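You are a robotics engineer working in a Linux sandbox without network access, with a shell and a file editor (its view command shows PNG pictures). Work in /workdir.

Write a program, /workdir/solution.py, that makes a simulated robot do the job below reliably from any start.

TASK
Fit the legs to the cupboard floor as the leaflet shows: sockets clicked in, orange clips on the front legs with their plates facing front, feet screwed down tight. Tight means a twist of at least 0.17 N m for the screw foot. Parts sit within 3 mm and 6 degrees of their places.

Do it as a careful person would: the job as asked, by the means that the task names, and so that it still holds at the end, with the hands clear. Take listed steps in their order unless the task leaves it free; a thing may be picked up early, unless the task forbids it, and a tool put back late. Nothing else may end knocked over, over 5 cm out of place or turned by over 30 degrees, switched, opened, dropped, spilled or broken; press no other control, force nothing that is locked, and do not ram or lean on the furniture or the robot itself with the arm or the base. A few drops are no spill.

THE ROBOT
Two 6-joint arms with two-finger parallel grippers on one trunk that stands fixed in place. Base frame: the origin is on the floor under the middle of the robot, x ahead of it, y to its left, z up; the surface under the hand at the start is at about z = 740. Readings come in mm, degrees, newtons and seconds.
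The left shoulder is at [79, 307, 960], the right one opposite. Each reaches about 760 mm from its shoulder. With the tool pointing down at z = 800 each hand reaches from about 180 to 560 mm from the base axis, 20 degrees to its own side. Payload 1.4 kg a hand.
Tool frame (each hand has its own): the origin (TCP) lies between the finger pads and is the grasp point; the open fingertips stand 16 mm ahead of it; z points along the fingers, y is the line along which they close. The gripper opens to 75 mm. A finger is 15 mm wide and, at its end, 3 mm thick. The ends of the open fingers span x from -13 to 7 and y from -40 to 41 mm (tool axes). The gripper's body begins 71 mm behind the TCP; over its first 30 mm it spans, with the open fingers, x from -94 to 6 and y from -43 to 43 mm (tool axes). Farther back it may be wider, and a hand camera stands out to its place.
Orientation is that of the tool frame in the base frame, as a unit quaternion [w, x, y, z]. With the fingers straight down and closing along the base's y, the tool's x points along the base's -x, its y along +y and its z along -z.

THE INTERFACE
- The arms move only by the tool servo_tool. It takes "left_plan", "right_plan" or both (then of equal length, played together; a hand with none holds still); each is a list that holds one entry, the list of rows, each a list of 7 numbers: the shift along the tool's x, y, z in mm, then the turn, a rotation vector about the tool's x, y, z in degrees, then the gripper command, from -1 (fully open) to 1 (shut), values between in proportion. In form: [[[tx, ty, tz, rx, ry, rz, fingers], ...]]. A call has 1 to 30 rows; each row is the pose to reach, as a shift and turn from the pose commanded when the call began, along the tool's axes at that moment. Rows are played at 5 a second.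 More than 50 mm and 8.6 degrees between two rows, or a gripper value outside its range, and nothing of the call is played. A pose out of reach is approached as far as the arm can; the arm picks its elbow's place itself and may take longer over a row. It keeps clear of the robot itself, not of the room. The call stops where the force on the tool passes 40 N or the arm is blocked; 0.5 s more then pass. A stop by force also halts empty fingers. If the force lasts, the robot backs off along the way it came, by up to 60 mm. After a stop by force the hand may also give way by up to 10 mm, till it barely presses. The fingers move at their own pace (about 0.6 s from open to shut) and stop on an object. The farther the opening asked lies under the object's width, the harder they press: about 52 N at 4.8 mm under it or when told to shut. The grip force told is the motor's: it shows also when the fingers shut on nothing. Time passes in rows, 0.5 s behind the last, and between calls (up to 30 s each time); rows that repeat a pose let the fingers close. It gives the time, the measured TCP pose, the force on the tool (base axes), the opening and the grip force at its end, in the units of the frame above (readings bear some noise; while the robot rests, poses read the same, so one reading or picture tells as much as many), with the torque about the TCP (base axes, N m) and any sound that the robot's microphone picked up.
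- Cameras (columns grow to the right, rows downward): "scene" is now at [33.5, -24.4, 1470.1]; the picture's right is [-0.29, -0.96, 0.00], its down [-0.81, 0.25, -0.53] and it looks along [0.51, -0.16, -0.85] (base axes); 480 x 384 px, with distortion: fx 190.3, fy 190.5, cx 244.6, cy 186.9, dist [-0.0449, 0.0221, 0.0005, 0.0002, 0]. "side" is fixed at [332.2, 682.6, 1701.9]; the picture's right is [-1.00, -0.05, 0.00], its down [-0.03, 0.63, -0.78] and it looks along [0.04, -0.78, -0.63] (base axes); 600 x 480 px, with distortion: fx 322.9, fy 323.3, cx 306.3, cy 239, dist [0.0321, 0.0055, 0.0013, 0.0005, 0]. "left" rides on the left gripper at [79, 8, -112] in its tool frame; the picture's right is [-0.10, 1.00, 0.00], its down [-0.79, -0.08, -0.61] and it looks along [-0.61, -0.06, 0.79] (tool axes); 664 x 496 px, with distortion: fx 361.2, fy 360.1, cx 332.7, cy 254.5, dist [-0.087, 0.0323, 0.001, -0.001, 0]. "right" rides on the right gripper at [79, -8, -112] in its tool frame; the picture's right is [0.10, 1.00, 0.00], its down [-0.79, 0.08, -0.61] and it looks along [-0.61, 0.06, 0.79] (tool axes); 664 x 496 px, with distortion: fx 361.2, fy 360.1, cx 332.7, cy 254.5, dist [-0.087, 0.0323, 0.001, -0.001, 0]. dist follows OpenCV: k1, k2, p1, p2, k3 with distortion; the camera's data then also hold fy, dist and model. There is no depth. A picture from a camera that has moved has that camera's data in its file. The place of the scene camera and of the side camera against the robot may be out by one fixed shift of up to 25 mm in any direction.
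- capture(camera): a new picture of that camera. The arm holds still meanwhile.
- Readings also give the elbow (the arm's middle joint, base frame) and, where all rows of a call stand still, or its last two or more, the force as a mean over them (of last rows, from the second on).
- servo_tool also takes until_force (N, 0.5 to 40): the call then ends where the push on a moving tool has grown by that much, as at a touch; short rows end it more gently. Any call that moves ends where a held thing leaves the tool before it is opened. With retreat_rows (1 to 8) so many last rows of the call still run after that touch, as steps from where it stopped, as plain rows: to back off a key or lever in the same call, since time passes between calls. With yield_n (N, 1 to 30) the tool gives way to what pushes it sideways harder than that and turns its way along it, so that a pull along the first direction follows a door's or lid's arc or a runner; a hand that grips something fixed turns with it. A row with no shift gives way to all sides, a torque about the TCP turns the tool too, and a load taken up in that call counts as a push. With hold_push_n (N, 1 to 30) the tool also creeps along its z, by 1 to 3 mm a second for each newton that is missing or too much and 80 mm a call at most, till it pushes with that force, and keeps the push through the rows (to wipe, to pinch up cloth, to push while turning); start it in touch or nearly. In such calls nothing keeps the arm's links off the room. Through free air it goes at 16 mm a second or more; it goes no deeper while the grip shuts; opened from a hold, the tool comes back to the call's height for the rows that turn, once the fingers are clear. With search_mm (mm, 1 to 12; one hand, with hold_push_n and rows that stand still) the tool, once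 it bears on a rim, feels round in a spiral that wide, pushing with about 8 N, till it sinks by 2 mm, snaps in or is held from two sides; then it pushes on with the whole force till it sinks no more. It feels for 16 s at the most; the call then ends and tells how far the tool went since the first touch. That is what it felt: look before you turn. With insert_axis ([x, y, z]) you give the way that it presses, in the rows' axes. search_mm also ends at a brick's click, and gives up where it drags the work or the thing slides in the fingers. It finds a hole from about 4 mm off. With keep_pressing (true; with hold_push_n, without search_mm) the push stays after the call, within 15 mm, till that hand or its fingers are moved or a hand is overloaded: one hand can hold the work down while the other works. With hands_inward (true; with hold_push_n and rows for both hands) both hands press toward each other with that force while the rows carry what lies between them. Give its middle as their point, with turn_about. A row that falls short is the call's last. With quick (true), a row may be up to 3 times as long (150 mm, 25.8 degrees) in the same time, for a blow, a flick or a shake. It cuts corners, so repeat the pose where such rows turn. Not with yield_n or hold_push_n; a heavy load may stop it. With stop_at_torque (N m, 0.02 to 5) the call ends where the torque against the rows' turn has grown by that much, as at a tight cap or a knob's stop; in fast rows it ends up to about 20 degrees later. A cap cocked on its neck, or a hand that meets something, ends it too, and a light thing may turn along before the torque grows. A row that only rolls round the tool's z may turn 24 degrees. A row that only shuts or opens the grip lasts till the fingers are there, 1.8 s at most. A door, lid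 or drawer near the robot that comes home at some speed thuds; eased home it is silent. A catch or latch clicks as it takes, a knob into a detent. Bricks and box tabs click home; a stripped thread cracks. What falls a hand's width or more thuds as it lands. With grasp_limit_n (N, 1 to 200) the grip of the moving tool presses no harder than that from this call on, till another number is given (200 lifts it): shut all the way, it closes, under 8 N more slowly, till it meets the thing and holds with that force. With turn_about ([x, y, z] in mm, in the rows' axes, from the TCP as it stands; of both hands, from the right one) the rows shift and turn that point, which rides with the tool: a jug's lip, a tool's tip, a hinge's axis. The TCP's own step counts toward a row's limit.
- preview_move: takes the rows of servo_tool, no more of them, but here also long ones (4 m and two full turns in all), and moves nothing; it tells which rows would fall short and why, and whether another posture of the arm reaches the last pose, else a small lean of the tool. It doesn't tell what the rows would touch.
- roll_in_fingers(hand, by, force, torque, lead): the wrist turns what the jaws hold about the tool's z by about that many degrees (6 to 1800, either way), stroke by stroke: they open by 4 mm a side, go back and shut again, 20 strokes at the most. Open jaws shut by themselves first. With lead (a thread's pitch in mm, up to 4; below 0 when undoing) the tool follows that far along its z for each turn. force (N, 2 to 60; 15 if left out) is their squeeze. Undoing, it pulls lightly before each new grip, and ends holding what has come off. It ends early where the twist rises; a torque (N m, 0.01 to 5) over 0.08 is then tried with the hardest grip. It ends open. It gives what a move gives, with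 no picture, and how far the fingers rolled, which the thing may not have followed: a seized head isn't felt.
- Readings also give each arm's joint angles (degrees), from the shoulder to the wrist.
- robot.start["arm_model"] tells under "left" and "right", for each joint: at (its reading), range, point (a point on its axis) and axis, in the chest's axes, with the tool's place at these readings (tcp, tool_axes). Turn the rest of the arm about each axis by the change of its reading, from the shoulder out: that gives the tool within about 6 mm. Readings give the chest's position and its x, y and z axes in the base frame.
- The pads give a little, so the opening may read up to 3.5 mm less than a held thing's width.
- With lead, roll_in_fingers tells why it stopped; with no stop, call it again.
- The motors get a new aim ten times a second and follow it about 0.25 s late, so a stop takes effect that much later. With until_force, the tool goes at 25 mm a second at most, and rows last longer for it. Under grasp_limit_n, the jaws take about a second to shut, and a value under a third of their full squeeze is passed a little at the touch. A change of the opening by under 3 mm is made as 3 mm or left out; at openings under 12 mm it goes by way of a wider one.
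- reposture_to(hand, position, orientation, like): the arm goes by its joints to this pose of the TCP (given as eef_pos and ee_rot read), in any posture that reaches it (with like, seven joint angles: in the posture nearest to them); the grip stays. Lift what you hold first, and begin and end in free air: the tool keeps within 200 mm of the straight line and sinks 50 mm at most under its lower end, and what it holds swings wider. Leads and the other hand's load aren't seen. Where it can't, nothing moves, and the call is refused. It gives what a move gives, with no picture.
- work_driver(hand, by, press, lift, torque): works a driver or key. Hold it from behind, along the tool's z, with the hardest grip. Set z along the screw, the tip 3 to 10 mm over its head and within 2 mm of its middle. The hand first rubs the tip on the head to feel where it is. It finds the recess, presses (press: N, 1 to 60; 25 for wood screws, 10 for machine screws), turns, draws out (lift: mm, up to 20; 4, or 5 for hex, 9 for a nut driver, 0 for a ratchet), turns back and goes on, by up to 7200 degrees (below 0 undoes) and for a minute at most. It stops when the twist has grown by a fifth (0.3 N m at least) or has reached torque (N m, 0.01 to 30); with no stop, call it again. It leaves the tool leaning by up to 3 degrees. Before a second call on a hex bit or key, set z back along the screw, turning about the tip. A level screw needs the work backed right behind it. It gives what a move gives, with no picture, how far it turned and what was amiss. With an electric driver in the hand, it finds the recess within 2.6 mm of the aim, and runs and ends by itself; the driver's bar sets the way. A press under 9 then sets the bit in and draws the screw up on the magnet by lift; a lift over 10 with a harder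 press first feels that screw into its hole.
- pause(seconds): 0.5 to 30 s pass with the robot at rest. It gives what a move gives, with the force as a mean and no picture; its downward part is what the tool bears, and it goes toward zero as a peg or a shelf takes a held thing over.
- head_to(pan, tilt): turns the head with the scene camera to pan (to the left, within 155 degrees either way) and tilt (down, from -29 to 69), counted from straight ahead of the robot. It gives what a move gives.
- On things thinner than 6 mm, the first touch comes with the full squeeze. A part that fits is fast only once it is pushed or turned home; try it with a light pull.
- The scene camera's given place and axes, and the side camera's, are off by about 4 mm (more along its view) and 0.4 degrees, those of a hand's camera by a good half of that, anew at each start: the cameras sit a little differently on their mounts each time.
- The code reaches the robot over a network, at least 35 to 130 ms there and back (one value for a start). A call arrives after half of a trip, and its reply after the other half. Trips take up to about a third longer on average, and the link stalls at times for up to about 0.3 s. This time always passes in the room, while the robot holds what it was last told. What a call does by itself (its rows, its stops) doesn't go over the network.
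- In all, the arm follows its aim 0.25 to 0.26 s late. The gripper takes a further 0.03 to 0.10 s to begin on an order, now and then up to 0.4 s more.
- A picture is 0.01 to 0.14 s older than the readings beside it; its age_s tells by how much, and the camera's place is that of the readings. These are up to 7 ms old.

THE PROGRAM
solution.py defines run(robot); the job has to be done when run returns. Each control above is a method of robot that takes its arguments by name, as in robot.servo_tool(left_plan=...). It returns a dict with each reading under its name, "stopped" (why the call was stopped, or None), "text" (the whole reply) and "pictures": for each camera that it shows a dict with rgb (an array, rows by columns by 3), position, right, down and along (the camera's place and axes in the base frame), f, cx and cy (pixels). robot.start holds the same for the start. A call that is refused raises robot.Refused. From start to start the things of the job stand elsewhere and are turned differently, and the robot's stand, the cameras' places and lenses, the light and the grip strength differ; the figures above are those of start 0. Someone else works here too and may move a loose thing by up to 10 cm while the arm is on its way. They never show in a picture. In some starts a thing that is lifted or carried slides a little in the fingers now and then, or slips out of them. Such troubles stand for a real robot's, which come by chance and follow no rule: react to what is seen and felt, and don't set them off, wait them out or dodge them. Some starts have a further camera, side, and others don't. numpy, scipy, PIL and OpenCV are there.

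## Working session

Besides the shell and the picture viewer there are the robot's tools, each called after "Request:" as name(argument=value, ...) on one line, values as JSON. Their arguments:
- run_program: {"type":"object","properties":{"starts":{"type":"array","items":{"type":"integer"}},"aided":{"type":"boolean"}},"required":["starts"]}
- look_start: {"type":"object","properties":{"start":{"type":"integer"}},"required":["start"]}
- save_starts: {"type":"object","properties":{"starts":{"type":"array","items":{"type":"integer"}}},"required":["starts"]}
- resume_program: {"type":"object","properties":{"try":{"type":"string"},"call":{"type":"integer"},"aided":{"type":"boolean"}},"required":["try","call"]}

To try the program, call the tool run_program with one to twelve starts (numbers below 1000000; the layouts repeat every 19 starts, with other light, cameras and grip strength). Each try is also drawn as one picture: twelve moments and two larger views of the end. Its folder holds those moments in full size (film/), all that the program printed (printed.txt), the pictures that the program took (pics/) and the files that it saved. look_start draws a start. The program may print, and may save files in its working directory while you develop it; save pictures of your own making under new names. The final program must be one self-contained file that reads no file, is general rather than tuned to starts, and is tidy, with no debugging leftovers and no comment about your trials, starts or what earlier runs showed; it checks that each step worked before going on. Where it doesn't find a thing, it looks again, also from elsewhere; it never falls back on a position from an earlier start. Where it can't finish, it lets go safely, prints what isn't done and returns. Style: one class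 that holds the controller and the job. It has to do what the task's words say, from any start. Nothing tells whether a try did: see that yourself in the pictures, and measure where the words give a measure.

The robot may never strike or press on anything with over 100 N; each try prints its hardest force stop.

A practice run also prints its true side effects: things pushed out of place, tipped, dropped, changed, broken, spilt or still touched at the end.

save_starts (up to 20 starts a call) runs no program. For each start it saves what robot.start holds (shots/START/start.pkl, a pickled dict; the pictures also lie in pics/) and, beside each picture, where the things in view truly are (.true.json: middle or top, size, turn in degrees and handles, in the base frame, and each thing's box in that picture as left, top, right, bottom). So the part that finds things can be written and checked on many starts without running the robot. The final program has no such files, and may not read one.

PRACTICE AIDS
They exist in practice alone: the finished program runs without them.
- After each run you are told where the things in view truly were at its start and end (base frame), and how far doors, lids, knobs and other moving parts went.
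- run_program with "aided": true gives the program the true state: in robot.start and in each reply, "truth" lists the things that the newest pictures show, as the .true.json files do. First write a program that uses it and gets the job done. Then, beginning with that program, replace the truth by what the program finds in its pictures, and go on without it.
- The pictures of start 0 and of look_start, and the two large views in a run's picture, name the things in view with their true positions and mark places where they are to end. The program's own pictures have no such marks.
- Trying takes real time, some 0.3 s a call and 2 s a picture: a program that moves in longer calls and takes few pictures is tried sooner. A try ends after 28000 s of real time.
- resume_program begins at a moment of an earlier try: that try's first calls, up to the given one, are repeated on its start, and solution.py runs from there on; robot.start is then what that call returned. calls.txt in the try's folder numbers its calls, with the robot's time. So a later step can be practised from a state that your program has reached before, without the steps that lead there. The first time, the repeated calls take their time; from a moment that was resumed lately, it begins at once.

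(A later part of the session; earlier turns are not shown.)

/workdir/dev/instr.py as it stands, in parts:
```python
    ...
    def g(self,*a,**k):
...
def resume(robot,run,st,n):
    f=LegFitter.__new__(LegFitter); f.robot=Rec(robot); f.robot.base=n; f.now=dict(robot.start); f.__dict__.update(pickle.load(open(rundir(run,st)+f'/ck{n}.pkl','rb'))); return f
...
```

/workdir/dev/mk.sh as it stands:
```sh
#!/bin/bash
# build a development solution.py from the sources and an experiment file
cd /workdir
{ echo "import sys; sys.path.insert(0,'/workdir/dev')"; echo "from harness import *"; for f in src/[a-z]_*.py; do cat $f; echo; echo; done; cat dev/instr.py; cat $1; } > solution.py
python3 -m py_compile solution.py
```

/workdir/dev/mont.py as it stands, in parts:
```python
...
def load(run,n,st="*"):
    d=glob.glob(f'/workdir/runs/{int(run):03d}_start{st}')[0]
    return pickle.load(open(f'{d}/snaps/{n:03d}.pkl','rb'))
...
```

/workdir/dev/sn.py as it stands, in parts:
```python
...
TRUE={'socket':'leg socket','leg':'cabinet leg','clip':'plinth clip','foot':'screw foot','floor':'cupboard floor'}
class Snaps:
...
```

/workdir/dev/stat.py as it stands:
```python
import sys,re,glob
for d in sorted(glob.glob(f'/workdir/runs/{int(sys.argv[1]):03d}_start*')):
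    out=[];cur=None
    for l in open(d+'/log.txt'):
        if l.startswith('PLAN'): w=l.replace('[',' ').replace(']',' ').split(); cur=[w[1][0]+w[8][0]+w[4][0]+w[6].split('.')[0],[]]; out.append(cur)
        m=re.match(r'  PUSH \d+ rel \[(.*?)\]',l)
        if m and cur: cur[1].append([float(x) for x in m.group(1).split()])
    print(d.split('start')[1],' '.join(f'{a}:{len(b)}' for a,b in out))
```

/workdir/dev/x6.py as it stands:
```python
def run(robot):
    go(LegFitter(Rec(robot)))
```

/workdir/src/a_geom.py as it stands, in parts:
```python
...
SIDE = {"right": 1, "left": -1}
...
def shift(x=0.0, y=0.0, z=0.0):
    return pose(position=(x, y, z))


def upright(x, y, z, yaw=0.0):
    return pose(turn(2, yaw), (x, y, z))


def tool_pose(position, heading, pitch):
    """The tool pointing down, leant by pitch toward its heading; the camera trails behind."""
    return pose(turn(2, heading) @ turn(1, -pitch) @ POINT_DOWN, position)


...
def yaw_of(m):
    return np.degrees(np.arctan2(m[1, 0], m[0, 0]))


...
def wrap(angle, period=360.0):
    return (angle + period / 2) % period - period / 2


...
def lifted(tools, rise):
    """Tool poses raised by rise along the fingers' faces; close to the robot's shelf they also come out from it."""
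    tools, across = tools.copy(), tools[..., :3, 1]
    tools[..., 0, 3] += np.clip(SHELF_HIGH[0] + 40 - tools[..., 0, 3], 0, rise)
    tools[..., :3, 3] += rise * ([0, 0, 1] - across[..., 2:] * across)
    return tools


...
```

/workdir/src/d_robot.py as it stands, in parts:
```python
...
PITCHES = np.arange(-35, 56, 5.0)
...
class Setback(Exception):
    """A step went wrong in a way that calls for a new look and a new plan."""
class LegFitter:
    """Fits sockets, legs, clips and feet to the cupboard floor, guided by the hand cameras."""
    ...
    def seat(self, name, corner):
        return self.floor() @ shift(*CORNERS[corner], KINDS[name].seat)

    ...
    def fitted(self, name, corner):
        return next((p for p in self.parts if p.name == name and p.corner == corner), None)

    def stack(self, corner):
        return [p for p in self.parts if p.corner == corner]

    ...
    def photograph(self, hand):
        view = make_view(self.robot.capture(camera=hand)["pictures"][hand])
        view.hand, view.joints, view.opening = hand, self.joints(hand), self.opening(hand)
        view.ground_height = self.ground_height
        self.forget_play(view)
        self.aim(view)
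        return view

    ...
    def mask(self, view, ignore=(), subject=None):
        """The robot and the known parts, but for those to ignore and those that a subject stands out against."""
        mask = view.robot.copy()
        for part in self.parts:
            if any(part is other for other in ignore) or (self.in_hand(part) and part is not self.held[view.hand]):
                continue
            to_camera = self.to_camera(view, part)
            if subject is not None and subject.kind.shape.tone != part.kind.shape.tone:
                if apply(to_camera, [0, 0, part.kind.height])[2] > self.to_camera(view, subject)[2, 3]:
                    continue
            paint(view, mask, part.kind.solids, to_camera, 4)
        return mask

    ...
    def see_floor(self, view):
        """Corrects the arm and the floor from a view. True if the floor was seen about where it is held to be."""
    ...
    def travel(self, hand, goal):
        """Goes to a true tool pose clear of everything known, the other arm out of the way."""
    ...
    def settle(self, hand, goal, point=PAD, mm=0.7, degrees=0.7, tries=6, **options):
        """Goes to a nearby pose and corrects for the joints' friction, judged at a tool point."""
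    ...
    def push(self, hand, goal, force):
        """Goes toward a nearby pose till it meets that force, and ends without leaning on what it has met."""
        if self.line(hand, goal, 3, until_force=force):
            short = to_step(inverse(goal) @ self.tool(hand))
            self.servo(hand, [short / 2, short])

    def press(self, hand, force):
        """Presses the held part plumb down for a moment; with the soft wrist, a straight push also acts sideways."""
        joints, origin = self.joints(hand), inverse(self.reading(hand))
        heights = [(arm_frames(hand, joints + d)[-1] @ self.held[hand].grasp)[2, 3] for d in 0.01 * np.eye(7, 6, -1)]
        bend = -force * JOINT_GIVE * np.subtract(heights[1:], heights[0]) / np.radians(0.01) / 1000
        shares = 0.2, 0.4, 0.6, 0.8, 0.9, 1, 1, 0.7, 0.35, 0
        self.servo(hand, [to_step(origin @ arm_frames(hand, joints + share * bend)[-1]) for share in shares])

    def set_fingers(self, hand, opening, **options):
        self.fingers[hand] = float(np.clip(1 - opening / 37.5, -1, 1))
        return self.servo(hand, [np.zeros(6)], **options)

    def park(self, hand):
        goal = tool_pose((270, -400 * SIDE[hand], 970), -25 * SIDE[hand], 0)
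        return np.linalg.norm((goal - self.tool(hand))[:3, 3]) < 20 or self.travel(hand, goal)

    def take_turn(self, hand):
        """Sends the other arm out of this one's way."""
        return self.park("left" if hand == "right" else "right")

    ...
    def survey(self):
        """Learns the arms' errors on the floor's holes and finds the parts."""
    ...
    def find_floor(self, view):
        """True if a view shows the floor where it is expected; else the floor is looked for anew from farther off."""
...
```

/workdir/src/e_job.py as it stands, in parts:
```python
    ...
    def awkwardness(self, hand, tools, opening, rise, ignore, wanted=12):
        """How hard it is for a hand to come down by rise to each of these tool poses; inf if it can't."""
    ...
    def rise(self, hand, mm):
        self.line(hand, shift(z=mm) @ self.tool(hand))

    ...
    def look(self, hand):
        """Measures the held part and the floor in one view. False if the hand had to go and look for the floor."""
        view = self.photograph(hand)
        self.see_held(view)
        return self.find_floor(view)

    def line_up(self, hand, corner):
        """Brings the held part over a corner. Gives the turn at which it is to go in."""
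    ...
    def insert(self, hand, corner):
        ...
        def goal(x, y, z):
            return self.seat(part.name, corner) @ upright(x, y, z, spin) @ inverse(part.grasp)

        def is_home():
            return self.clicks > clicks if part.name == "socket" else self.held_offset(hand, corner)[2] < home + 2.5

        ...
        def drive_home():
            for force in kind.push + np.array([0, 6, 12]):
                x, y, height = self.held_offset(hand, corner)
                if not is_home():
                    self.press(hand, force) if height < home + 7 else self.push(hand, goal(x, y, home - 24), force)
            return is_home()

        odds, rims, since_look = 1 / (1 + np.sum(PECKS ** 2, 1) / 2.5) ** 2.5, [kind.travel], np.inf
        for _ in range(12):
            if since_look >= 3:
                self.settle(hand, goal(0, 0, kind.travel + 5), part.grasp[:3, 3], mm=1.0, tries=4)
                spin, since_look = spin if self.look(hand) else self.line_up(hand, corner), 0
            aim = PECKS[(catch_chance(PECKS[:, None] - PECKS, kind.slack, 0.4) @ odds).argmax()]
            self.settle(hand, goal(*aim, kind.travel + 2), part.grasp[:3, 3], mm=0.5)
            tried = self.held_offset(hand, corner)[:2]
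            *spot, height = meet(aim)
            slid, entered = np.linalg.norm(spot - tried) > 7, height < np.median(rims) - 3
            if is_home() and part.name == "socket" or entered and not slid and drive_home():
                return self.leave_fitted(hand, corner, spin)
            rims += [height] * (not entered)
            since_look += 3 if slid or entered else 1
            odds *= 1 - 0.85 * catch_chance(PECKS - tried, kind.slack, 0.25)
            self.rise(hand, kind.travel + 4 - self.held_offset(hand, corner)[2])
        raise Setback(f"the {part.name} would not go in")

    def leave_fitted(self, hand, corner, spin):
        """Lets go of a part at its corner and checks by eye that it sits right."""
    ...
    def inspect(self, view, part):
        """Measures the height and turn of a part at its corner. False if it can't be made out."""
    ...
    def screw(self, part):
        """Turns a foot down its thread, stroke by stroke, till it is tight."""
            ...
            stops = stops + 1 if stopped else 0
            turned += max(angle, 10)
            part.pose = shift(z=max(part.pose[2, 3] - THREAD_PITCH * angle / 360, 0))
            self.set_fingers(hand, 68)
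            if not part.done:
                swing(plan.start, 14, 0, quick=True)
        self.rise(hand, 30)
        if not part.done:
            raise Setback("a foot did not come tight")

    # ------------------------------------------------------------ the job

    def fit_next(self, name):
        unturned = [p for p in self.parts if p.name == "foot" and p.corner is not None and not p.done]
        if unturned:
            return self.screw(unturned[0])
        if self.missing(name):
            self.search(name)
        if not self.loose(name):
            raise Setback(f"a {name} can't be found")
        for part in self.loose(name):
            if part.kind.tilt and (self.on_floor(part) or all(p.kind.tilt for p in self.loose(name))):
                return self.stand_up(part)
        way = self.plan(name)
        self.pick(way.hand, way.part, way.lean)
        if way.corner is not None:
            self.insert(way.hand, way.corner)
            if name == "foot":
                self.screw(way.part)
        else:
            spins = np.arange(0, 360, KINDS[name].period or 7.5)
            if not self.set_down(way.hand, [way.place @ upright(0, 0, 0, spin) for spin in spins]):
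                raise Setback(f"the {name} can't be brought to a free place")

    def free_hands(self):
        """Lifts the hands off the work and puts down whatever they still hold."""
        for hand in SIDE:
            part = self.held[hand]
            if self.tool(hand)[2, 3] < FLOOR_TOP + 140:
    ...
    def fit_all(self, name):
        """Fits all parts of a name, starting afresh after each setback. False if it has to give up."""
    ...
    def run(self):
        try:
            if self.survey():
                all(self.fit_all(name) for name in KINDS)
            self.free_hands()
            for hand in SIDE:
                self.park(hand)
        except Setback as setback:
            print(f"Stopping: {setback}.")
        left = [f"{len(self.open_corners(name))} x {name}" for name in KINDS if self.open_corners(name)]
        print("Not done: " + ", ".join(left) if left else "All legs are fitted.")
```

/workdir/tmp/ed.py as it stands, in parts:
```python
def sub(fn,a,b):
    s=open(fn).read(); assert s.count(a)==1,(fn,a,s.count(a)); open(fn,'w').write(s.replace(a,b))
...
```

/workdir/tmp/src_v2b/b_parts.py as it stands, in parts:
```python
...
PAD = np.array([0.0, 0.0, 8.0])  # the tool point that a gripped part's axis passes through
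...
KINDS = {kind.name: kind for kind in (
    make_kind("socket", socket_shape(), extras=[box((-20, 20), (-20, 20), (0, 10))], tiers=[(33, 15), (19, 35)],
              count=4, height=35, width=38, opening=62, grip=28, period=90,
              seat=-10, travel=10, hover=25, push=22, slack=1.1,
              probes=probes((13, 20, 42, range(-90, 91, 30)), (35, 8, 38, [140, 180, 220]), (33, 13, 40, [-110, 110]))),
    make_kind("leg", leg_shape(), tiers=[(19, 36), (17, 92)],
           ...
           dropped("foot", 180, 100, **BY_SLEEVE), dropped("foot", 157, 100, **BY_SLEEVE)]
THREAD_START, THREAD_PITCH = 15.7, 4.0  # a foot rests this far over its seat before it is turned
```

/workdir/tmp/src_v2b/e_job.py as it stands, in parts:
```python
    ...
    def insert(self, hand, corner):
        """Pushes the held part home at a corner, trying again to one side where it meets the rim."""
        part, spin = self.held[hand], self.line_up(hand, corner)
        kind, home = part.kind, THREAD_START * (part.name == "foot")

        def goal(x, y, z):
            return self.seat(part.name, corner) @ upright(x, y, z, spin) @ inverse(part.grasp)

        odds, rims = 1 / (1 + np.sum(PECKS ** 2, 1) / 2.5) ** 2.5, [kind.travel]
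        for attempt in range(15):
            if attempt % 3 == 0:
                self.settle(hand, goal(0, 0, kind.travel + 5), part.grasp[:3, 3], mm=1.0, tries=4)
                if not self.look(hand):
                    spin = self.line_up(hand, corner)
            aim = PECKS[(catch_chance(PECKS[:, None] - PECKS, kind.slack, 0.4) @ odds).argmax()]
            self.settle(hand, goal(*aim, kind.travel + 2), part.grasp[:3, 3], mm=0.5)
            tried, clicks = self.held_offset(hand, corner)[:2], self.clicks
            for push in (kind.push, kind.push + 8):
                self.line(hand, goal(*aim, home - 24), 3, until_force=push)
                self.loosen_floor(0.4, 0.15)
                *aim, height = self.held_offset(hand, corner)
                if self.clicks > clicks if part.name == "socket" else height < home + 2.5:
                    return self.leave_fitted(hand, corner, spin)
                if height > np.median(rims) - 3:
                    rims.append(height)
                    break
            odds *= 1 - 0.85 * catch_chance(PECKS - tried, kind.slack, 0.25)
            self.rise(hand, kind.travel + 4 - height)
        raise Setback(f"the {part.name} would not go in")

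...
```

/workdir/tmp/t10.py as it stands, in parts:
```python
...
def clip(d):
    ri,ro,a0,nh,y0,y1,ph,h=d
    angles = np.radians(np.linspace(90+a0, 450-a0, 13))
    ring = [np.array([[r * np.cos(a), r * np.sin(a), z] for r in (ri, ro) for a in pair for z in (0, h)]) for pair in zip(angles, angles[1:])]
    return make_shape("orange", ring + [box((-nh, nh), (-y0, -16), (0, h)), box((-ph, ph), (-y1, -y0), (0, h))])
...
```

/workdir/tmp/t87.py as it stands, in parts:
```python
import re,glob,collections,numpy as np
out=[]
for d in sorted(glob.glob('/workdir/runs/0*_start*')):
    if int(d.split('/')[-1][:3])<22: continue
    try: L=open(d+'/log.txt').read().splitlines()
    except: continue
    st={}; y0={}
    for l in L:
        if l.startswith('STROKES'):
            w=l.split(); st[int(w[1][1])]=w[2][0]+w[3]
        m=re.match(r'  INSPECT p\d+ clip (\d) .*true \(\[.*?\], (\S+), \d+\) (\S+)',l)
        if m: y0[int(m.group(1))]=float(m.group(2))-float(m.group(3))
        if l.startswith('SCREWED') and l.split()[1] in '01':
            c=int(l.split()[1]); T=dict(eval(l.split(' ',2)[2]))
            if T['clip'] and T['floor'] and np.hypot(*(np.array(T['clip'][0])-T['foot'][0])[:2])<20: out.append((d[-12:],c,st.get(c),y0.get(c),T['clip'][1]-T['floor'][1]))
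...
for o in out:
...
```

```bash
cd /workdir && python3 dev/stat.py 34; grep -E "PLAN|PUSH|SETBACK|INSPECT.*clip|SCREWED|STROKES" runs/034_start205/log.txt | cut -c1-230
```

```text
205 s2l-20:1 s3r-25:0 s0l-15:1 s1l-25:1 s3r-25:1 l2r-35:1 l3r-20:1 l0r-20:1 l1r-15:1 c1r-20:2 c0r-20:2 f1l-25:1 f2l-20:1 f0l-20:1 f3l-40:2
PLAN socket [441.4 219.7] left -7.5 -20 -> 2 cost 1.1 3.5s
  PUSH 22 rel [-0.1 -1.   0.9] yaw -0.1 tilt 0.2 None # 72
PLAN socket [350.6 204.3] right 60.0 -25 -> 3 cost 3.7 2.4s
SETBACK a socket is not where it was # 83 p 29 124.5
PLAN socket [432.7 234.1] left -67.5 -15 -> 0 cost 1.3 2.3s
  PUSH 22 rel [ 0.2 -1.2  0.3] yaw -0.2 tilt 0.3 snap # 115
PLAN socket [609.5 185.3] left -15.0 -25 -> 1 cost 2.4 1.0s
  PUSH 22 rel [-0.  -1.3 -1.7] yaw 0.1 tilt 0.2 snap # 137
PLAN socket [258.3 211.4] right 90.0 -25 -> 3 cost 4.4 0.4s
  PUSH 22 rel [ 1.4  0.5 -2. ] yaw -0.0 tilt 0.4 snap # 161
PLAN leg [ 510.6 -199.2] right 37.5 -35 -> 2 cost 2.9 3.5s
  PUSH 14 rel [-0.8  1.   0.2] yaw 0.1 tilt 0.3 snap # 186
PLAN leg [ 447.9 -228.2] right 22.5 -20 -> 3 cost 1.2 2.2s
  PUSH 14 rel [-0.1  1.2  1.1] yaw 0.3 tilt 0.0 snap # 206
PLAN leg [ 356.2 -216.4] right 22.5 -20 -> 0 cost 1.4 1.2s
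  PUSH 14 rel [-0.7 -0.   1.7] yaw -0.0 tilt 0.0 snap # 233
PLAN leg [ 293.3 -228.7] right 97.5 -15 -> 1 cost 1.6 0.4s
  PUSH 14 rel [-0.7  0.2  1.6] yaw 0.3 tilt 0.1 snap # 259
PLAN clip [ 523. -299.] right -30.0 -20 -> 1 cost 1.2 1.2s
STROKES (1,) right 0.0 90.0 -60.0
  PUSH 14 rel [ 0.  -0.3 36.7] yaw 3.1 tilt 0.3 snap # 283
  PUSH 14 rel [-0.6  0.2 -1.1] yaw 3.2 tilt 0.2 snap # 285
  INSPECT p76 clip 1 True sup 0.99 n 80 [ 0.1  0.2 -0.9 -0.4 -0.1 -0.2] z -0.9 yaw 3.0 true ([339.0, -116.0, 807.0], -86.0, 0) -89.0
PLAN clip [ 352.6 -319.6] right 30.0 -20 -> 0 cost 2.1 0.4s
STROKES (0,) left 0.0 15.0 -135.0
  PUSH 14 rel [ 1.3  0.5 37.4] yaw 2.8 tilt 0.4 snap # 302
  PUSH 14 rel [ 0.4  1.7 -0.9] yaw 2.9 tilt 1.0 snap # 304
  INSPECT p81 clip 0 True sup 1.00 n 69 [-0.1  1.1 -0.6 -0.3  0.1  0.1] z -0.6 yaw 3.0 true ([335.0, 94.0, 807.0], -86.0, 0) -89.0
PLAN foot [499.6 306.3] left -0.0 -25 -> 1 cost 1.5 3.0s
  PUSH 8 rel [-0.1  0.1 17.3] yaw 0.4 tilt 0.2 snap # 327
STROKES (1,) right 0.0 90.0 -60.0
SCREWED 1 [('foot', ([347.0, -115.0, 848.0], -134.0, 0)), ('leg', ([347.0, -115.0, 809.0], 180.0, 0)), ('clip', ([340.0, -115.0, 807.0], -93.0, 0)), ('floor', ([420.0, -9.0, 749.0], -89.0, 0))]
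PLAN foot [350.8 290.4] left -0.0 -20 -> 2 cost 1.7 1.8s
  PUSH 8 rel [-0.1  0.4 16.6] yaw -0.2 tilt 0.4 snap # 431
STROKES (2,) left 15.0 45.0 -97.5
SCREWED 2 [('foot', ([502.0, 98.0, 848.0], 122.0, 0)), ('leg', ([502.0, 98.0, 809.0], -90.0, 0)), ('clip', ([335.0, 94.0, 807.0], -86.0, 0)), ('floor', ([420.0, -9.0, 749.0], -89.0, 0))]
PLAN foot [267.5 319. ] left 90.0 -20 -> 0 cost 2.0 0.9s
  PUSH 8 rel [-0.3  0.8 15.5] yaw -0.5 tilt 0.1 snap # 547
STROKES (0,) left 0.0 15.0 -135.0
SCREWED 0 [('foot', ([343.0, 95.0, 848.0], -144.0, 0)), ('leg', ([343.0, 95.0, 809.0], -90.0, 0)), ('clip', ([335.0, 95.0, 807.0], -89.0, 0)), ('floor', ([420.0, -9.0, 749.0], -89.0, 0))]
PLAN foot [637.5 301.9] left -0.0 -40 -> 3 cost 4.3 0.2s
  PUSH 8 rel [ 0.  -0.3 24.9] yaw 0.1 tilt 0.1 snap # 654
  PUSH 16 rel [ 2.   1.8 14. ] yaw 0.1 tilt 1.0 snap # 655
STROKES (3,) right 10.0 97.5 -52.5
SCREWED 3 [('foot', ([507.0, -112.0, 848.0], 124.0, 0)), ('leg', ([507.0, -112.0, 809.0], -89.0, 0)), ('clip', ([339.0, -115.0, 807.0], -93.0, 0)), ('floor', ([420.0, -9.0, 749.0], -89.0, 0))]
```

```bash
cd /workdir && python3 tmp/t87.py; cat tmp/t88.py; cat tmp/ed.py; cat dev/sn.py
```

```text
Counter({0.0: 18, 1.0: 13, -1.0: 6, 2.0: 4, -4.0: 2, -2.0: 2, 178.0: 1, 3.0: 1, 9.0: 1})
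('/023_start31', 1, 'r0.0', 183.0, 178.0)
('/024_start68', 1, 'r40.0', 5.0, -4.0)
('/024_start75', 0, 'l0.0', 3.0, 3.0)
('032_start208', 0, 'l0.0', 3.0, 9.0)
('034_start205', 1, 'r0.0', 3.0, -4.0)
exec(open('/workdir/dev/sn.py').read())
seen={}
for d in sorted(glob.glob('runs/0[23]*_start*'))[::-1]:
    run,st=int(d[5:8]),int(d.split('start')[1])
    if st%19 in seen or not os.path.exists(d+'/snaps.pkl') or 'SCREWED' not in open(d+'/log.txt').read(): continue
    try:
        S=Snaps(run,st); f=S.fitter(max(S.R),'after')
    except Exception as e: continue
    if sum(p.name=='foot' and p.corner is not None for p in f.parts)<4: continue
    seen[st%19]=f; f.held={h:None for h in SIDE}
    if not hasattr(f,'leaflets'): f.leaflets=[]
    for c in (0,1):
        P=f.seat('clip',c); out=[]
        for x,head,op in ((21,0,14),(21,180,14),(-21,0,14),(-21,180,14),(0,90,56),(0,-90,56)):
            holds=np.array([tool_pose((x,-29.4,10),head,p)@shift(*-PAD) for p in PITCHES])
            pts=apply_each(holds,gripper_points(op))
            gap=np.where(pts[...,2]>45,to_post(pts,0,0,25,66),to_post(pts,0,0,18,66)).min(-1)
            best=min(((cs.min(),h[0],PITCHES[cs.argmin()],gap[cs.argmin()]) for h in SIDE for cs in [f.awkwardness(h,P@holds,op,0,f.stack(c))+np.where(gap>2,np.maximum(8-gap,0)**2/4,np.inf)]))
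            out.append('-' if np.isinf(best[0]) else f'{best[0]:.0f}{best[1]}{best[2]:.0f}/{best[3]:.0f}')
        print(st%19,c,P[:2,3].round(),round(yaw_of(P)),out)
pickle.dump({k:f.__dict__ for k,f in seen.items()},open('tmp/ends.pkl','wb'))
def sub(fn,a,b):
    s=open(fn).read(); assert s.count(a)==1,(fn,a,s.count(a)); open(fn,'w').write(s.replace(a,b))
def cut(fn,a,b,new):
    s=open(fn).read(); assert s.count(a)==1,(fn,a,s.count(a)); i=s.index(a); j=s.index(b,i+1) if b else len(s); open(fn,'w').write(s[:i]+new+s[j:])
A,B,C,D,E=['/workdir/src/'+n+'.py' for n in('a_geom','b_parts','c_vision','d_robot','e_job')]
# reads the snapshots of a try
exec(open('/workdir/dev/off.py').read())
TRUE={'socket':'leg socket','leg':'cabinet leg','clip':'plinth clip','foot':'screw foot','floor':'cupboard floor'}
class Snaps:
    def __init__(s,run,st):
        s.d=rundir(run,st); s.R={}; f=open(s.d+'/snaps.pkl','rb')
        while True:
            try: r=pickle.load(f)
            except EOFError: break
            s.R[r['n']]=r
        s.files=sorted((p for p in glob.glob(s.d+'/pics/*.png') if int(os.path.basename(p).split('_')[0])>0),key=lambda p:int(os.path.basename(p).split('_')[0]))
    def fitter(s,n,when='before'):
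        f=LegFitter.__new__(LegFitter); f.__dict__.update(pickle.loads(s.R[n][when])); f.truth=s.R[n]['truth']
        
        if 'leaflet' in f.__dict__: f.leaflets=[] if f.leaflet is None else [f.leaflet]; f.jig=None
        f.__dict__.setdefault('setbacks',0); f.__dict__.setdefault('tried',[])
        for p in f.parts:
            if not hasattr(p,'kind'): p.kind=KINDS[p.name]
        return f
    def at(s,n,when='before'):
        r=s.R[n]; f=s.fitter(n,when); rgb=np.array(Image.open(s.files[n-1]).convert('RGB'))
        v=make_view(dict(rgb=rgb,**r['cam'])); v.rgb=rgb.astype(np.float32); v.hand,v.joints,v.opening=r['hand'],r['joints'],r['opening']
        v.ground_height=f.ground_height; f.aim(v); return f,v
def true(f,name,near):
    L=[x for x in f.truth or [] if x['name']==TRUE[name]]
    return min(L,key=lambda x:np.linalg.norm(np.array(x['centre'])-near)) if L else None
```

```bash
cd /workdir && cat > tmp/t90.py <<'E'
import re,glob,sys,numpy as np,pickle
sys.argv=['']
exec(open('/workdir/dev/sn.py').read())
for run,st in ((34,205),(24,68),(24,75),(32,201),(32,205)):
    try: S=Snaps(run,st)
    except Exception as e: print(run,st,e); continue
    L=open(S.d+'/log.txt').read().splitlines()
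    seq={0:[],1:[]}
    for l in L:
        m=re.match(r'  INSPECT p(\d+) foot ([01]) .*true \((\[.*?\])',l)
        if m:
            n,c,p=int(m.group(1)),int(m.group(2)),np.array(eval(m.group(3)))
            T=S.R[n]['truth']; g=lambda name:min([x for x in T if x['name']==TRUE[name]],key=lambda x:np.linalg.norm(np.array(x['centre'])-p),default=None)
            cl,lg,fl=g('clip'),g('leg'),g('floor')
            if cl and lg and fl and np.hypot(*(np.array(cl['centre'])-p)[:2])<20: seq[c].append(f"{wrap(cl['yaw']-fl['yaw']):.0f}/{wrap(lg['yaw']-fl['yaw'],90):.0f}@{p[2]:.0f}")
    for c in seq: print(run,st,c,' '.join(seq[c]))
E
python3 tmp/t90.py
```

```text
34 205 0 3/0@864 3/0@864 2/0@862 1/-1@861 2/0@859 1/-1@857 1/-1@856 1/-1@854 1/-1@852 1/-1@851 0/-1@849 1/-1@848
34 205 1 3/0@864 3/0@864 2/0@862 1/-1@861 1/-1@859 1/-1@857 0/-1@856 0/-1@854 0/-1@852 0/0@851 -2/0@849 -2/0@848
24 68 0 3/0@864 3/0@864 2/-1@862 2/-1@861 2/-1@859 1/-1@857 2/-1@856 1/-1@854 1/-1@852 1/-1@851 1/-1@849 2/-1@848
24 68 1 5/0@864 5/0@864 4/-1@863 3/-1@862 3/-1@861 2/-1@860 2/-1@859 2/-1@858 1/0@856 0/-1@855 0/-1@854 0/0@853 -2/-1@852 -3/-1@851 -3/-1@850 -4/-1@849 -4/-1@848
24 75 0 3/0@864 3/0@864 2/-1@862 2/-1@861 2/-1@859 2/-1@857 3/-1@856 4/-1@854 4/-1@852 3/-1@851 3/-1@849 4/-1@848
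24 75 1 2/0@864 2/0@864 1/-1@862 0/-1@861 0/-1@859 0/-1@857 1/-1@856 1/-1@854 2/0@852 1/-1@851 1/-1@849 1/-1@848
32 201 0 3/0@864 3/0@864 2/-1@862 2/-1@861 2/0@859 1/-1@857 1/-1@856 2/-1@854 2/0@852 1/-1@851 1/-1@849 1/-1@848
32 201 1 4/-1@864 4/-1@864 4/-1@862 3/-1@861 3/-1@859 2/-2@858 3/0@856 3/0@855 1/-1@853 1/0@851 -1/-2@850 -1/-1@848 -1/-1@848
32 205 0 3/0@864 3/0@864 2/-1@862 2/-1@861 2/-1@859 2/-1@857 2/-1@856 2/-1@854 1/-1@852 1/-1@851 1/-1@849 1/0@848
32 205 1 3/0@864 3/0@864 1/-1@862 2/-1@861 1/-1@859 1/-1@857 2/-1@856 1/-1@854 2/-1@852 1/-1@851 1/-1@849 1/-1@848
```

```bash
cd /workdir && cat > tmp/t91.py <<'E'
exec(open('/workdir/dev/sn.py').read())
E=pickle.load(open('tmp/ends.pkl','rb'))
for k in sorted(E):
    f=LegFitter.__new__(LegFitter); f.__dict__.update(E[k])
    for c in (0,1):
        P=f.seat('clip',c); out=[]; clip=f.fitted('clip',c)
        for head in (90,-90):
            holds=np.array([tool_pose((0,-29.4,10),head,p)@shift(z=-12) for p in PITCHES])
            ign=[p for p in f.stack(c) if p.name in('clip','socket')]
            for h in SIDE:
                cs=f.awkwardness(h,P@holds,60,30,ign,8)+f.awkwardness(h,P@holds,36,0,ign,4)
                out.append(f'{head}{h[0]}:'+('-' if np.isinf(cs.min()) else f'{cs.min():.0f}@{PITCHES[cs.argmin()]:.0f}'))
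        print(k,c,P[:2,3].round(),round(yaw_of(P)),*out)
E
python3 tmp/t91.py
```

```text
0 0 [ 339. -185.] -10 90r:5@50 90l:- -90r:3@-25 -90l:-
0 1 [ 546. -220.] -10 90r:5@50 90l:- -90r:3@-15 -90l:-
1 0 [240.  40.] -12 90r:- 90l:- -90r:- -90l:12@5
1 1 [445.  -3.] -12 90r:3@50 90l:- -90r:- -90l:14@10
2 0 [244.  -7.] -86 90r:- 90l:- -90r:- -90l:-
2 1 [ 259. -217.] -86 90r:- 90l:- -90r:- -90l:-
3 0 [275. -17.] -88 90r:- 90l:- -90r:- -90l:13@0
3 1 [ 282. -227.] -88 90r:- 90l:- -90r:- -90l:-
4 0 [279. 134.] -91 90r:- 90l:- -90r:10@5 -90l:-
4 1 [273. -76.] -91 90r:- 90l:- -90r:- -90l:15@0
6 0 [323. 127.] -85 90r:- 90l:- -90r:36@-15 -90l:-
6 1 [342. -82.] -85 90r:- 90l:- -90r:- -90l:6@-20
7 0 [250. 142.] -88 90r:- 90l:- -90r:- -90l:-
7 1 [257. -67.] -88 90r:- 90l:- -90r:- -90l:23@10
8 0 [222. 139.] -88 90r:- 90l:- -90r:- -90l:-
8 1 [230. -71.] -88 90r:- 90l:- -90r:- -90l:-
9 0 [363.  51.] -88 90r:- 90l:- -90r:- -90l:-
9 1 [ 369. -159.] -88 90r:22@40 90l:26@40 -90r:- -90l:7@-30
10 0 [343. 129.] -91 90r:- 90l:- -90r:6@-20 -90l:-
10 1 [341. -81.] -91 90r:- 90l:- -90r:- -90l:14@-25
11 0 [291. -65.] -3 90r:5@50 90l:- -90r:16@-35 -90l:6@5
11 1 [501. -74.] -3 90r:5@50 90l:- -90r:5@-30 -90l:-
12 0 [370.  33.] -90 90r:17@45 90l:24@40 -90r:- -90l:-
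12 1 [ 371. -177.] -90 90r:16@45 90l:29@40 -90r:- -90l:7@-30
15 0 [343.  92.] -89 90r:- 90l:- -90r:9@-20 -90l:-
15 1 [ 346. -118.] -89 90r:- 90l:- -90r:- -90l:11@-30
16 0 [408. 135.] -92 90r:4@50 90l:3@50 -90r:9@-35 -90l:-
16 1 [399. -74.] -92 90r:3@50 90l:3@50 -90r:- -90l:-
17 0 [233.  94.] -85 90r:- 90l:- -90r:- -90l:-
17 1 [ 252. -115.] -85 90r:- 90l:- -90r:- -90l:22@10
18 0 [412.  83.] -89 90r:4@50 90l:3@50 -90r:- -90l:-
18 1 [ 417. -127.] -89 90r:3@50 90l:4@50 -90r:- -90l:-
```

```bash
cd /workdir && cat > tmp/t91.py <<'E'
exec(open('/workdir/dev/sn.py').read())
E=pickle.load(open('tmp/ends.pkl','rb'))
PP=np.arange(-10,16,5.)
for k in sorted(E):
    f=LegFitter.__new__(LegFitter); f.__dict__.update(E[k])
    for c in (0,1):
        P=f.seat('clip',c); out=[]; clip=f.fitted('clip',c)
        for head in (85,95):
            holds=np.array([tool_pose((0,-29.4,16),head,p)@shift(*-PAD) for p in PP])
            ign=[p for p in f.stack(c) if p.name in('clip','socket')]
            for h in SIDE:
                cs=f.awkwardness(h,P@holds,70,70,ign,8)
                out.append(f'{head}{h[0]}:'+('-' if np.isinf(cs.min()) else f'{cs.min():.0f}@{PP[cs.argmin()]:.0f}'))
        print(k,c,P[:2,3].round(),round(yaw_of(P)),*out)
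E
python3 tmp/t91.py
```

```text
0 0 [ 339. -185.] -10 85r:1@15 85l:- 95r:1@10 95l:-
0 1 [ 546. -220.] -10 85r:3@15 85l:- 95r:4@15 95l:-
1 0 [240.  40.] -12 85r:3@-5 85l:- 95r:4@0 95l:-
1 1 [445.  -3.] -12 85r:1@15 85l:5@-5 95r:1@15 95l:-
2 0 [244.  -7.] -86 85r:1@15 85l:1@15 95r:1@15 95l:1@10
2 1 [ 259. -217.] -86 85r:1@0 85l:- 95r:1@0 95l:-
3 0 [275. -17.] -88 85r:1@15 85l:1@15 95r:1@15 95l:1@15
3 1 [ 282. -227.] -88 85r:1@5 85l:- 95r:1@5 95l:-
4 0 [279. 134.] -91 85r:2@15 85l:1@10 95r:1@15 95l:1@15
4 1 [273. -76.] -91 85r:1@15 85l:1@15 95r:1@15 95l:1@15
6 0 [323. 127.] -85 85r:2@15 85l:1@15 95r:1@15 95l:1@15
6 1 [342. -82.] -85 85r:1@15 85l:1@15 95r:1@15 95l:2@15
7 0 [250. 142.] -88 85r:2@15 85l:1@10 95r:2@10 95l:1@10
7 1 [257. -67.] -88 85r:1@10 85l:1@15 95r:1@15 95l:1@15
8 0 [222. 139.] -88 85r:8@0 85l:1@0 95r:10@0 95l:2@-5
8 1 [230. -71.] -88 85r:1@0 85l:1@10 95r:1@0 95l:1@5
9 0 [363.  51.] -88 85r:1@15 85l:1@15 95r:1@15 95l:1@15
9 1 [ 369. -159.] -88 85r:1@15 85l:- 95r:1@15 95l:-
10 0 [343. 129.] -91 85r:2@15 85l:1@15 95r:2@15 95l:1@15
10 1 [341. -81.] -91 85r:1@15 85l:1@15 95r:1@15 95l:1@15
11 0 [291. -65.] -3 85r:1@15 85l:- 95r:1@15 95l:-
11 1 [501. -74.] -3 85r:2@15 85l:- 95r:2@15 95l:-
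12 0 [370.  33.] -90 85r:1@15 85l:1@15 95r:1@15 95l:1@15
12 1 [ 371. -177.] -90 85r:1@15 85l:- 95r:1@15 95l:-
15 0 [343.  92.] -89 85r:1@15 85l:1@15 95r:1@15 95l:1@15
15 1 [ 346. -118.] -89 85r:1@15 85l:2@15 95r:1@15 95l:2@15
16 0 [408. 135.] -92 85r:- 85l:1@15 95r:- 95l:1@15
16 1 [399. -74.] -92 85r:1@15 85l:1@15 95r:1@15 95l:1@15
17 0 [233.  94.] -85 85r:1@15 85l:1@10 95r:1@5 95l:1@0
17 1 [ 252. -115.] -85 85r:1@10 85l:1@15 95r:1@10 95l:2@15
18 0 [412.  83.] -89 85r:4@15 85l:1@15 95r:3@15 95l:1@15
18 1 [ 417. -127.] -89 85r:1@15 85l:- 95r:1@15 95l:-
```

```bash
cd /workdir && cat > tmp/e1.py <<'E'
exec(open('tmp/ed.py').read())
sub(E,'''            raise Setback("a foot did not come tight")

''','''            raise Setback("a foot did not come tight")

    def straighten(self, clip):
        """Checks a clip's turn, which screwing its foot on may have changed, and corrects it.

        Fingers that shut on the foot's rim with their tips beside the plate leave the plate PLATE_PLAY either way.
        """
        def straddle(pitch):
            heading = 90 - PLATE_PLAY * np.sign(yaw_of(clip.pose))
            return self.seat("clip", clip.corner) @ tool_pose(PLATE_TOP, heading, pitch) @ shift(*-PAD)

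        ways = [(self.awkwardness(hand, straddle(pitch)[None], 70, 70, [clip], 8)[0], hand, pitch)
                for hand in SIDE for pitch in (0, 5, 10)]
        _, hand, pitch = min(ways)
        self.take_turn(hand)
        self.set_fingers(hand, 70)
        for _ in range(4):
            view = self.photograph(hand) if self.travel(hand, lifted(straddle(pitch), 70)) else None
            if view is None or not (self.find_floor(view) and self.inspect(view, clip)):
                raise Setback("a clip can't be made out")
            clip.done = abs(yaw_of(clip.pose)) < 3 + self.setbacks
            if clip.done:
                return
            if self.settle(hand, straddle(pitch), mm=1.2, degrees=0.7, tries=4, until_force=16):
                self.set_fingers(hand, 0, grasp_limit_n=10)
                self.set_fingers(hand, 70)
            self.rise(hand, 70)
        raise Setback("a clip's plate would not face the front")

''')
sub(E,'''        unturned = [p for p in self.parts if p.name == "foot" and p.corner is not None and not p.done]
        if unturned:
            return self.screw(unturned[0])
''','''        for part in self.parts:
            if part.name == name and part.corner is not None and not part.done:
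                return self.screw(part) if name == "foot" else self.straighten(part)
''')
sub(E,'''            if self.survey():
                all(self.fit_all(name) for name in KINDS)
''','''            if self.survey() and all(self.fit_all(name) for name in KINDS):
                for part in self.parts:
                    part.done = part.name != "clip"  # the clips are checked once more
                self.fit_all("clip")
''')
sub(B,'''THREAD_START, THREAD_PITCH = 15.7, 4.0  # a foot rests this far over its seat before it is turned
''','''THREAD_START, THREAD_PITCH = 15.7, 4.0  # a foot rests this far over its seat before it is turned
PLATE_TOP, PLATE_PLAY = (0, -29.4, 16), 4.7  # a clip's plate; the degrees it can turn between jaws as wide as a foot
''')
E
python3 tmp/e1.py && grep CHECKPOINT runs/034_start205/log.txt | tail -3; tail -1 runs/034_start205/log.txt; sed -n 1,60p dev/harness.py
```

```text
CHECKPOINT 415 593.7 foot
CHECKPOINT 527 765.3 foot
CHECKPOINT 632 928.7 foot
END 1117.7 751 150 cpu 67
# development wrapper: logs calls, records replies, replays them offline
import os,sys,pickle,glob,time,traceback
import numpy as np
from PIL import Image
np.set_printoptions(precision=1,suppress=True,linewidth=200)
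LOG=[None]
def log(*a):
    if LOG[0] is None: LOG[0]=open('log.txt','a',buffering=1)
    print(*a,file=LOG[0])
def strip(o):
    o=dict(o); o['pictures']={k:{a:b for a,b in p.items() if a!='rgb'} for k,p in o.get('pictures',{}).items()}; return o
STD=('clock','left_','right_','chest','head','right joints','left joints')
class Rec:
    def __init__(s,r):
        s.r=r; s.base=0; s.start=r.start; s.Refused=r.Refused; s.n=0; s.truth=r.start.get('truth'); s.f=open('calls.pkl','wb'); s.pics=0
        pickle.dump(('start',{},dict(r.start)),s.f)
    def __getattr__(s,name):
        def call(**k):
            try: o=getattr(s.r,name)(**k)
            except s.Refused as e:
                log('REFUSED',name,e); pickle.dump((name,k,str(e)),s.f); s.f.flush(); raise
            s.n+=1; s.truth=o.get('truth',s.truth); pickle.dump((name,k,strip(o)),s.f); s.f.flush(); note(s,name,k,o); return o
        return call
def note(s,name,k,o):
    if name=='capture': s.pics+=1; return
    extra=[l for l in o['text'].split('\n') if not l.startswith(STD) and not l.startswith('truth')]
    opts={a:(np.round(b,2).tolist() if isinstance(b,(list,float)) else b) for a,b in k.items() if not a.endswith('plan')}
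    if extra or opts or o['stopped']:
        h='left' if 'left_plan' in k or k.get('hand')=='left' else 'right'
        log(f'  #{s.n} t={o.get("clock")}',name[:5],h[0],opts,'F',o.get(h+'_contact_force'),'Tz',o.get(h+'_ft_torque',[0]*3)[2],'w',o.get(h+'_gripper_width'),o.get(h+'_grasp_force'),'|',' '.join(extra)[:300])
class Replay:
    class Refused(Exception): pass
    class End(BaseException): pass
    def __init__(s,d,upto=10**9):
        s.f=open(d+'/calls.pkl','rb'); s.start=pickle.load(s.f)[2]; s.n=0; s.truth=s.start.get('truth'); s.upto=upto
        s.files=sorted((p for p in glob.glob(d+'/pics/*.png') if int(os.path.basename(p).split('_')[0])>0),key=lambda p:int(os.path.basename(p).split('_')[0])); s.pics=0
    def __getattr__(s,name):
        def call(**k):
            while True:
                try: n,k0,o=pickle.load(s.f)
                except EOFError: raise s.End()
                if not isinstance(o,str): s.n+=1
                if s.n>s.upto: raise s.End()
                if n==name: break
                print('replay diverged at',s.n,n,name); raise s.End()
            if isinstance(o,str): raise s.Refused(o)
            for c in o['pictures']: o['pictures'][c]['rgb']=np.array(Image.open(s.files[s.pics]).convert('RGB'))
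            s.truth=o.get('truth',s.truth); note(s,name,k,o); return o
        return call
def source():
    return '\n\n'.join(open(f).read() for f in sorted(glob.glob('/workdir/src/[a-z]_*.py')))
def rundir(run,st='*'): return glob.glob(f'/workdir/runs/{int(run):03d}_start{st}')[0]
```

```bash
cd /workdir && cat > dev/x10.py <<'E'
def run(robot):
    f=resume(robot,34,205,632)
    f.fit_all('foot')
    for p in f.parts: p.done=p.name!='clip'
    f.fit_all('clip')
    for c,hand,target in ((0,'left',9),(1,'right',-10),(0,'left',-7),(1,'right',6)):
        clip=f.fitted('clip',c); f.take_turn(hand); f.set_fingers(hand,75)
        g=f.seat('clip',c)@tool_pose(PLATE_TOP,90+target+PLATE_PLAY*np.sign(target),0)@shift(*-PAD)
        g=f.seat('clip',c)@upright(0,0,0,target)@tool_pose(PLATE_TOP,90+PLATE_PLAY*np.sign(target),0)@shift(*-PAD)
        f.travel(hand,lifted(g,70)); f.see_floor(f.photograph(hand)); f.settle(hand,g,until_force=16)
        f.set_fingers(hand,0,grasp_limit_n=10); f.set_fingers(hand,75); f.rise(hand,70)
        log('FORCED',c,target); clip.done=False
        f.fit_all('clip')
    for h in SIDE: f.park(h)
E
dev/mk.sh dev/x10.py
```

```text
(no output)
```

Request:
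resume_program(try="034_start205", call=632, aided=true)

```text
start 205: the program ran to its end; ended at 1278 s after 216 calls; force stops 0; side effects: none; picture: runs/035_start205/film.png
truly, at the start (base frame, mm): cupboard floor middle [420.0, -8.0, 749.0], turned -89.0 degrees; cabinet leg middle [293.0, -226.0, 786.0], turned -106.0 degrees; cabinet leg middle [356.0, -213.0, 786.0], turned -117.0 degrees; cabinet leg middle [448.0, -223.0, 786.0], turned -72.0 degrees; cabinet leg middle [508.0, -196.0, 786.0], turned -94.0 degrees; plinth clip middle [346.0, -317.0, 748.0], turned -63.0 degrees; plinth clip middle [515.0, -291.0, 748.0], turned -119.0 degrees; leg socket middle [257.0, 215.0, 757.0], turned -69.0 degrees; screw foot middle [265.0, 321.0, 756.0], turned -16.0 degrees; leg socket middle [349.0, 208.0, 757.0], turned -97.0 degrees; screw foot middle [348.0, 294.0, 756.0], turned 147.0 degrees; leg socket middle [440.0, 223.0, 757.0], turned 114.0 degrees; screw foot middle [498.0, 309.0, 756.0], turned -77.0 degrees; leg socket middle [607.0, 189.0, 757.0], turned -47.0 degrees; screw foot middle [635.0, 307.0, 756.0], turned 165.0 degrees; star knob middle [336.0, 490.0, 832.0], turned -90.0 degrees
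truly, at the end (base frame, mm): cupboard floor middle [420.0, -8.0, 749.0], turned -89.0 degrees; cabinet leg middle [348.0, -115.0, 809.0], turned -179.0 degrees; cabinet leg middle [343.0, 95.0, 809.0], turned -89.0 degrees; cabinet leg middle [507.0, -111.0, 809.0], turned -89.0 degrees; cabinet leg middle [503.0, 98.0, 809.0], turned -90.0 degrees; plinth clip middle [335.0, 94.0, 807.0], turned -87.0 degrees; plinth clip middle [340.0, -115.0, 807.0], turned -91.0 degrees; leg socket middle [507.0, -112.0, 766.0], turned -179.0 degrees; screw foot middle [343.0, 95.0, 848.0], turned -142.0 degrees; leg socket middle [342.0, 95.0, 765.0], turned -89.0 degrees; screw foot middle [503.0, 98.0, 848.0], turned 122.0 degrees; leg socket middle [502.0, 98.0, 765.0], turned 91.0 degrees; screw foot middle [348.0, -115.0, 848.0], turned -133.0 degrees; leg socket middle [347.0, -115.0, 765.0], turned -89.0 degrees; screw foot middle [507.0, -111.0, 848.0], turned 124.0 degrees; star knob middle [336.0, 490.0, 832.0], turned -90.0 degrees
```

```bash
cd /workdir && sed -n '/SCREWED/,$p' runs/035_start205/log.txt | grep -E "INSPECT|FORCED|SETBACK|grasp_limit|settle|PUSH|TRAVEL" | cut -c1-200
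```

```text
  INSPECT p18 clip 0 True sup 1.00 n 40 [ 0.2  0.4 -0.4 -0.3 -0.  -3.6] z -0.9 yaw -0.6 true ([335.0, 95.0, 807.0], -89.0, 0) -89.0
  INSPECT p19 clip 1 True sup 0.98 n 47 [ 0.1  0.1  0.  -0.2  0.1 -6.8] z -0.9 yaw -3.8 true ([339.0, -115.0, 807.0], -93.0, 0) -89.0
   settle True [ 0.8 -0.5  0.8] [0.4 0.1 0.1]  # 750
  #119 t=1128.7 servo r {'grasp_limit_n': 10} F [0.2, -0.4, 0.5] Tz -0.01 w 45.1 11.8 | 
  INSPECT p20 clip 1 True sup 1.00 n 49 [-0.   0.1 -0.1 -0.2 -0.   8. ] z -1.0 yaw 4.2 true ([339.0, -116.0, 807.0], -85.0, 0) -89.0
   settle True [ 0.2 -0.1 -1. ] [-0.1  0.2  0.1]  # 757
  #126 t=1139.0 servo r {'grasp_limit_n': 10} F [1.1, 1.7, 0.5] Tz -0.01 w 45.1 10.3 | 
  INSPECT p21 clip 1 True sup 1.00 n 49 [ 0.2  0.4  0.3 -0.2 -0.  -7.2] z -0.7 yaw -3.0 true ([340.0, -115.0, 807.0], -92.0, 0) -89.0
   settle True [-0.4 -0.3 -0.1] [ 0.   0.1 -0.2]  # 764
  #133 t=1149.4 servo r {'grasp_limit_n': 10} F [0.9, 0.0, 0.3] Tz 0.03 w 45.1 11.0 | 
  INSPECT p22 clip 1 True sup 0.98 n 48 [ 0.3  0.4  0.2 -0.1  0.1  5.3] z -0.4 yaw 2.3 true ([340.0, -116.0, 807.0], -86.0, 0) -89.0
   settle True [ 0.3 -0.4 -0.8] [-0.3  0.2  0.1]  # 777
  #146 t=1169.3 servo l {'grasp_limit_n': 10} F [-1.2, 0.4, -0.6] Tz -0.03 w 44.3 12.1 | 
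FORCED 0 9
  INSPECT p24 clip 0 True sup 0.98 n 41 [-0.2  0.4 -0.2 -0.2 -0.2 11.9] z -1.2 yaw 11.3 true ([335.0, 93.0, 807.0], -77.0, 0) -89.0
   settle True [-0.1 -0.4  0.2] [-0.1 -0.2  0.4]  # 785
  #154 t=1181.4 servo l {'grasp_limit_n': 10} F [0.6, 0.3, -1.1] Tz 0.02 w 44.8 12.7 | 
  INSPECT p25 clip 0 True sup 0.98 n 43 [  0.2   0.3   0.3  -0.2  -0.  -13.7] z -0.9 yaw -2.4 true ([335.0, 95.0, 807.0], -91.0, 0) -89.0
   settle True [-0.3 -0.2 -1. ] [ 0.   0.3 -0. ]  # 796
  #165 t=1200.0 servo r {'grasp_limit_n': 10} F [2.8, 1.0, -1.2] Tz 0.03 w 44.0 11.1 | 
FORCED 1 -10
  INSPECT p27 clip 1 True sup 1.00 n 49 [  0.3   0.4  -0.5  -0.2   0.2 -13. ] z -0.9 yaw -10.7 true ([340.0, -114.0, 807.0], -100.0, 0) -89.0
   settle True [0.3 0.6 0.2] [ 0.2 -0.  -0.3]  # 804
  #173 t=1211.5 servo r {'grasp_limit_n': 10} F [0.0, -0.5, -0.1] Tz -0.01 w 45.4 6.7 | 
  INSPECT p28 clip 1 True sup 0.98 n 47 [-0.2  0.4  0.3 -0.1 -0.  11.6] z -0.6 yaw 0.9 true ([340.0, -115.0, 807.0], -88.0, 0) -89.0
   settle True [-0.3 -0.5 -0.3] [ 0.1 -0.   0.1]  # 815
  #184 t=1229.5 servo l {'grasp_limit_n': 10} F [-0.2, -0.9, -0.2] Tz 0.01 w 44.0 11.3 | 
FORCED 0 -7
  INSPECT p30 clip 0 True sup 1.00 n 42 [ 0.2  0.4 -0.1 -0.2  0.1 -6.9] z -1.0 yaw -9.3 true ([335.0, 96.0, 807.0], -98.0, 0) -89.0
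   settle True [ 0.3 -0.5  1. ] [-0.1  0.   0.1]  # 822
  #191 t=1240.8 servo l {'grasp_limit_n': 10} F [-0.6, -0.2, 0.9] Tz -0.04 w 45.1 13.4 | 
  INSPECT p31 clip 0 True sup 1.00 n 44 [ 0.1  0.5 -0.  -0.3 -0.  10.8] z -1.1 yaw 1.5 true ([335.0, 94.0, 807.0], -87.0, 0) -89.0
   settle True [0.3 0.1 0.2] [-0.  -0.1  0.2]  # 834
  #203 t=1260.0 servo r {'grasp_limit_n': 10} F [-1.1, -0.4, -0.1] Tz 0.01 w 44.3 12.2 | 
FORCED 1 6
  INSPECT p33 clip 1 True sup 0.98 n 46 [ 0.   0.4  0.  -0.2 -0.1  6.9] z -0.6 yaw 7.8 true ([340.0, -116.0, 807.0], -81.0, 0) -89.0
   settle True [-0.1  0.2 -0.7] [ 0.3 -0.  -0.1]  # 842
  #211 t=1271.4 servo r {'grasp_limit_n': 10} F [-0.5, 0.4, 0.1] Tz -0.04 w 45.1 13.6 | 
  INSPECT p34 clip 1 True sup 1.00 n 47 [  0.1   0.3  -0.3  -0.2   0.1 -10.2] z -0.9 yaw -2.4 true ([340.0, -115.0, 807.0], -91.0, 0) -89.0
```

```bash
cd /workdir && cat > tmp/e2.py <<'E'
exec(open('tmp/ed.py').read())
sub(B,"(0, -29.4, 16), 4.7  # a clip's plate; the degrees it can turn between jaws as wide as a foot","(0, -29.4, 16), 2.0  # a clip's plate; the degrees it can turn between jaws shut on a foot")
sub(E,'''                if not is_home():
                    self.press(hand, force) if height < home + 7 else self.push(hand, goal(x, y, home - 24), force)
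''','''                if is_home():
                    break
                if height < home + 7:
                    self.press(hand, force)
                else:
                    self.push(hand, goal(x, y, home - 24), force)
''')
sub(E,'''                spin, since_look = spin if self.look(hand) else self.line_up(hand, corner), 0
''','''                if not self.look(hand):
                    spin = self.line_up(hand, corner)
                since_look = 0
''')
sub(E,'''            if is_home() and part.name == "socket" or entered and not slid and drive_home():
                return self.leave_fitted(hand, corner, spin)
            rims += [height] * (not entered)
''','''            if (part.name == "socket" and is_home()) or (entered and not slid and drive_home()):
                return self.leave_fitted(hand, corner, spin)
            if not entered:
                rims.append(height)
''')
E
python3 tmp/e2.py && dev/mk.sh dev/x6.py
```

```text
(no output)
```

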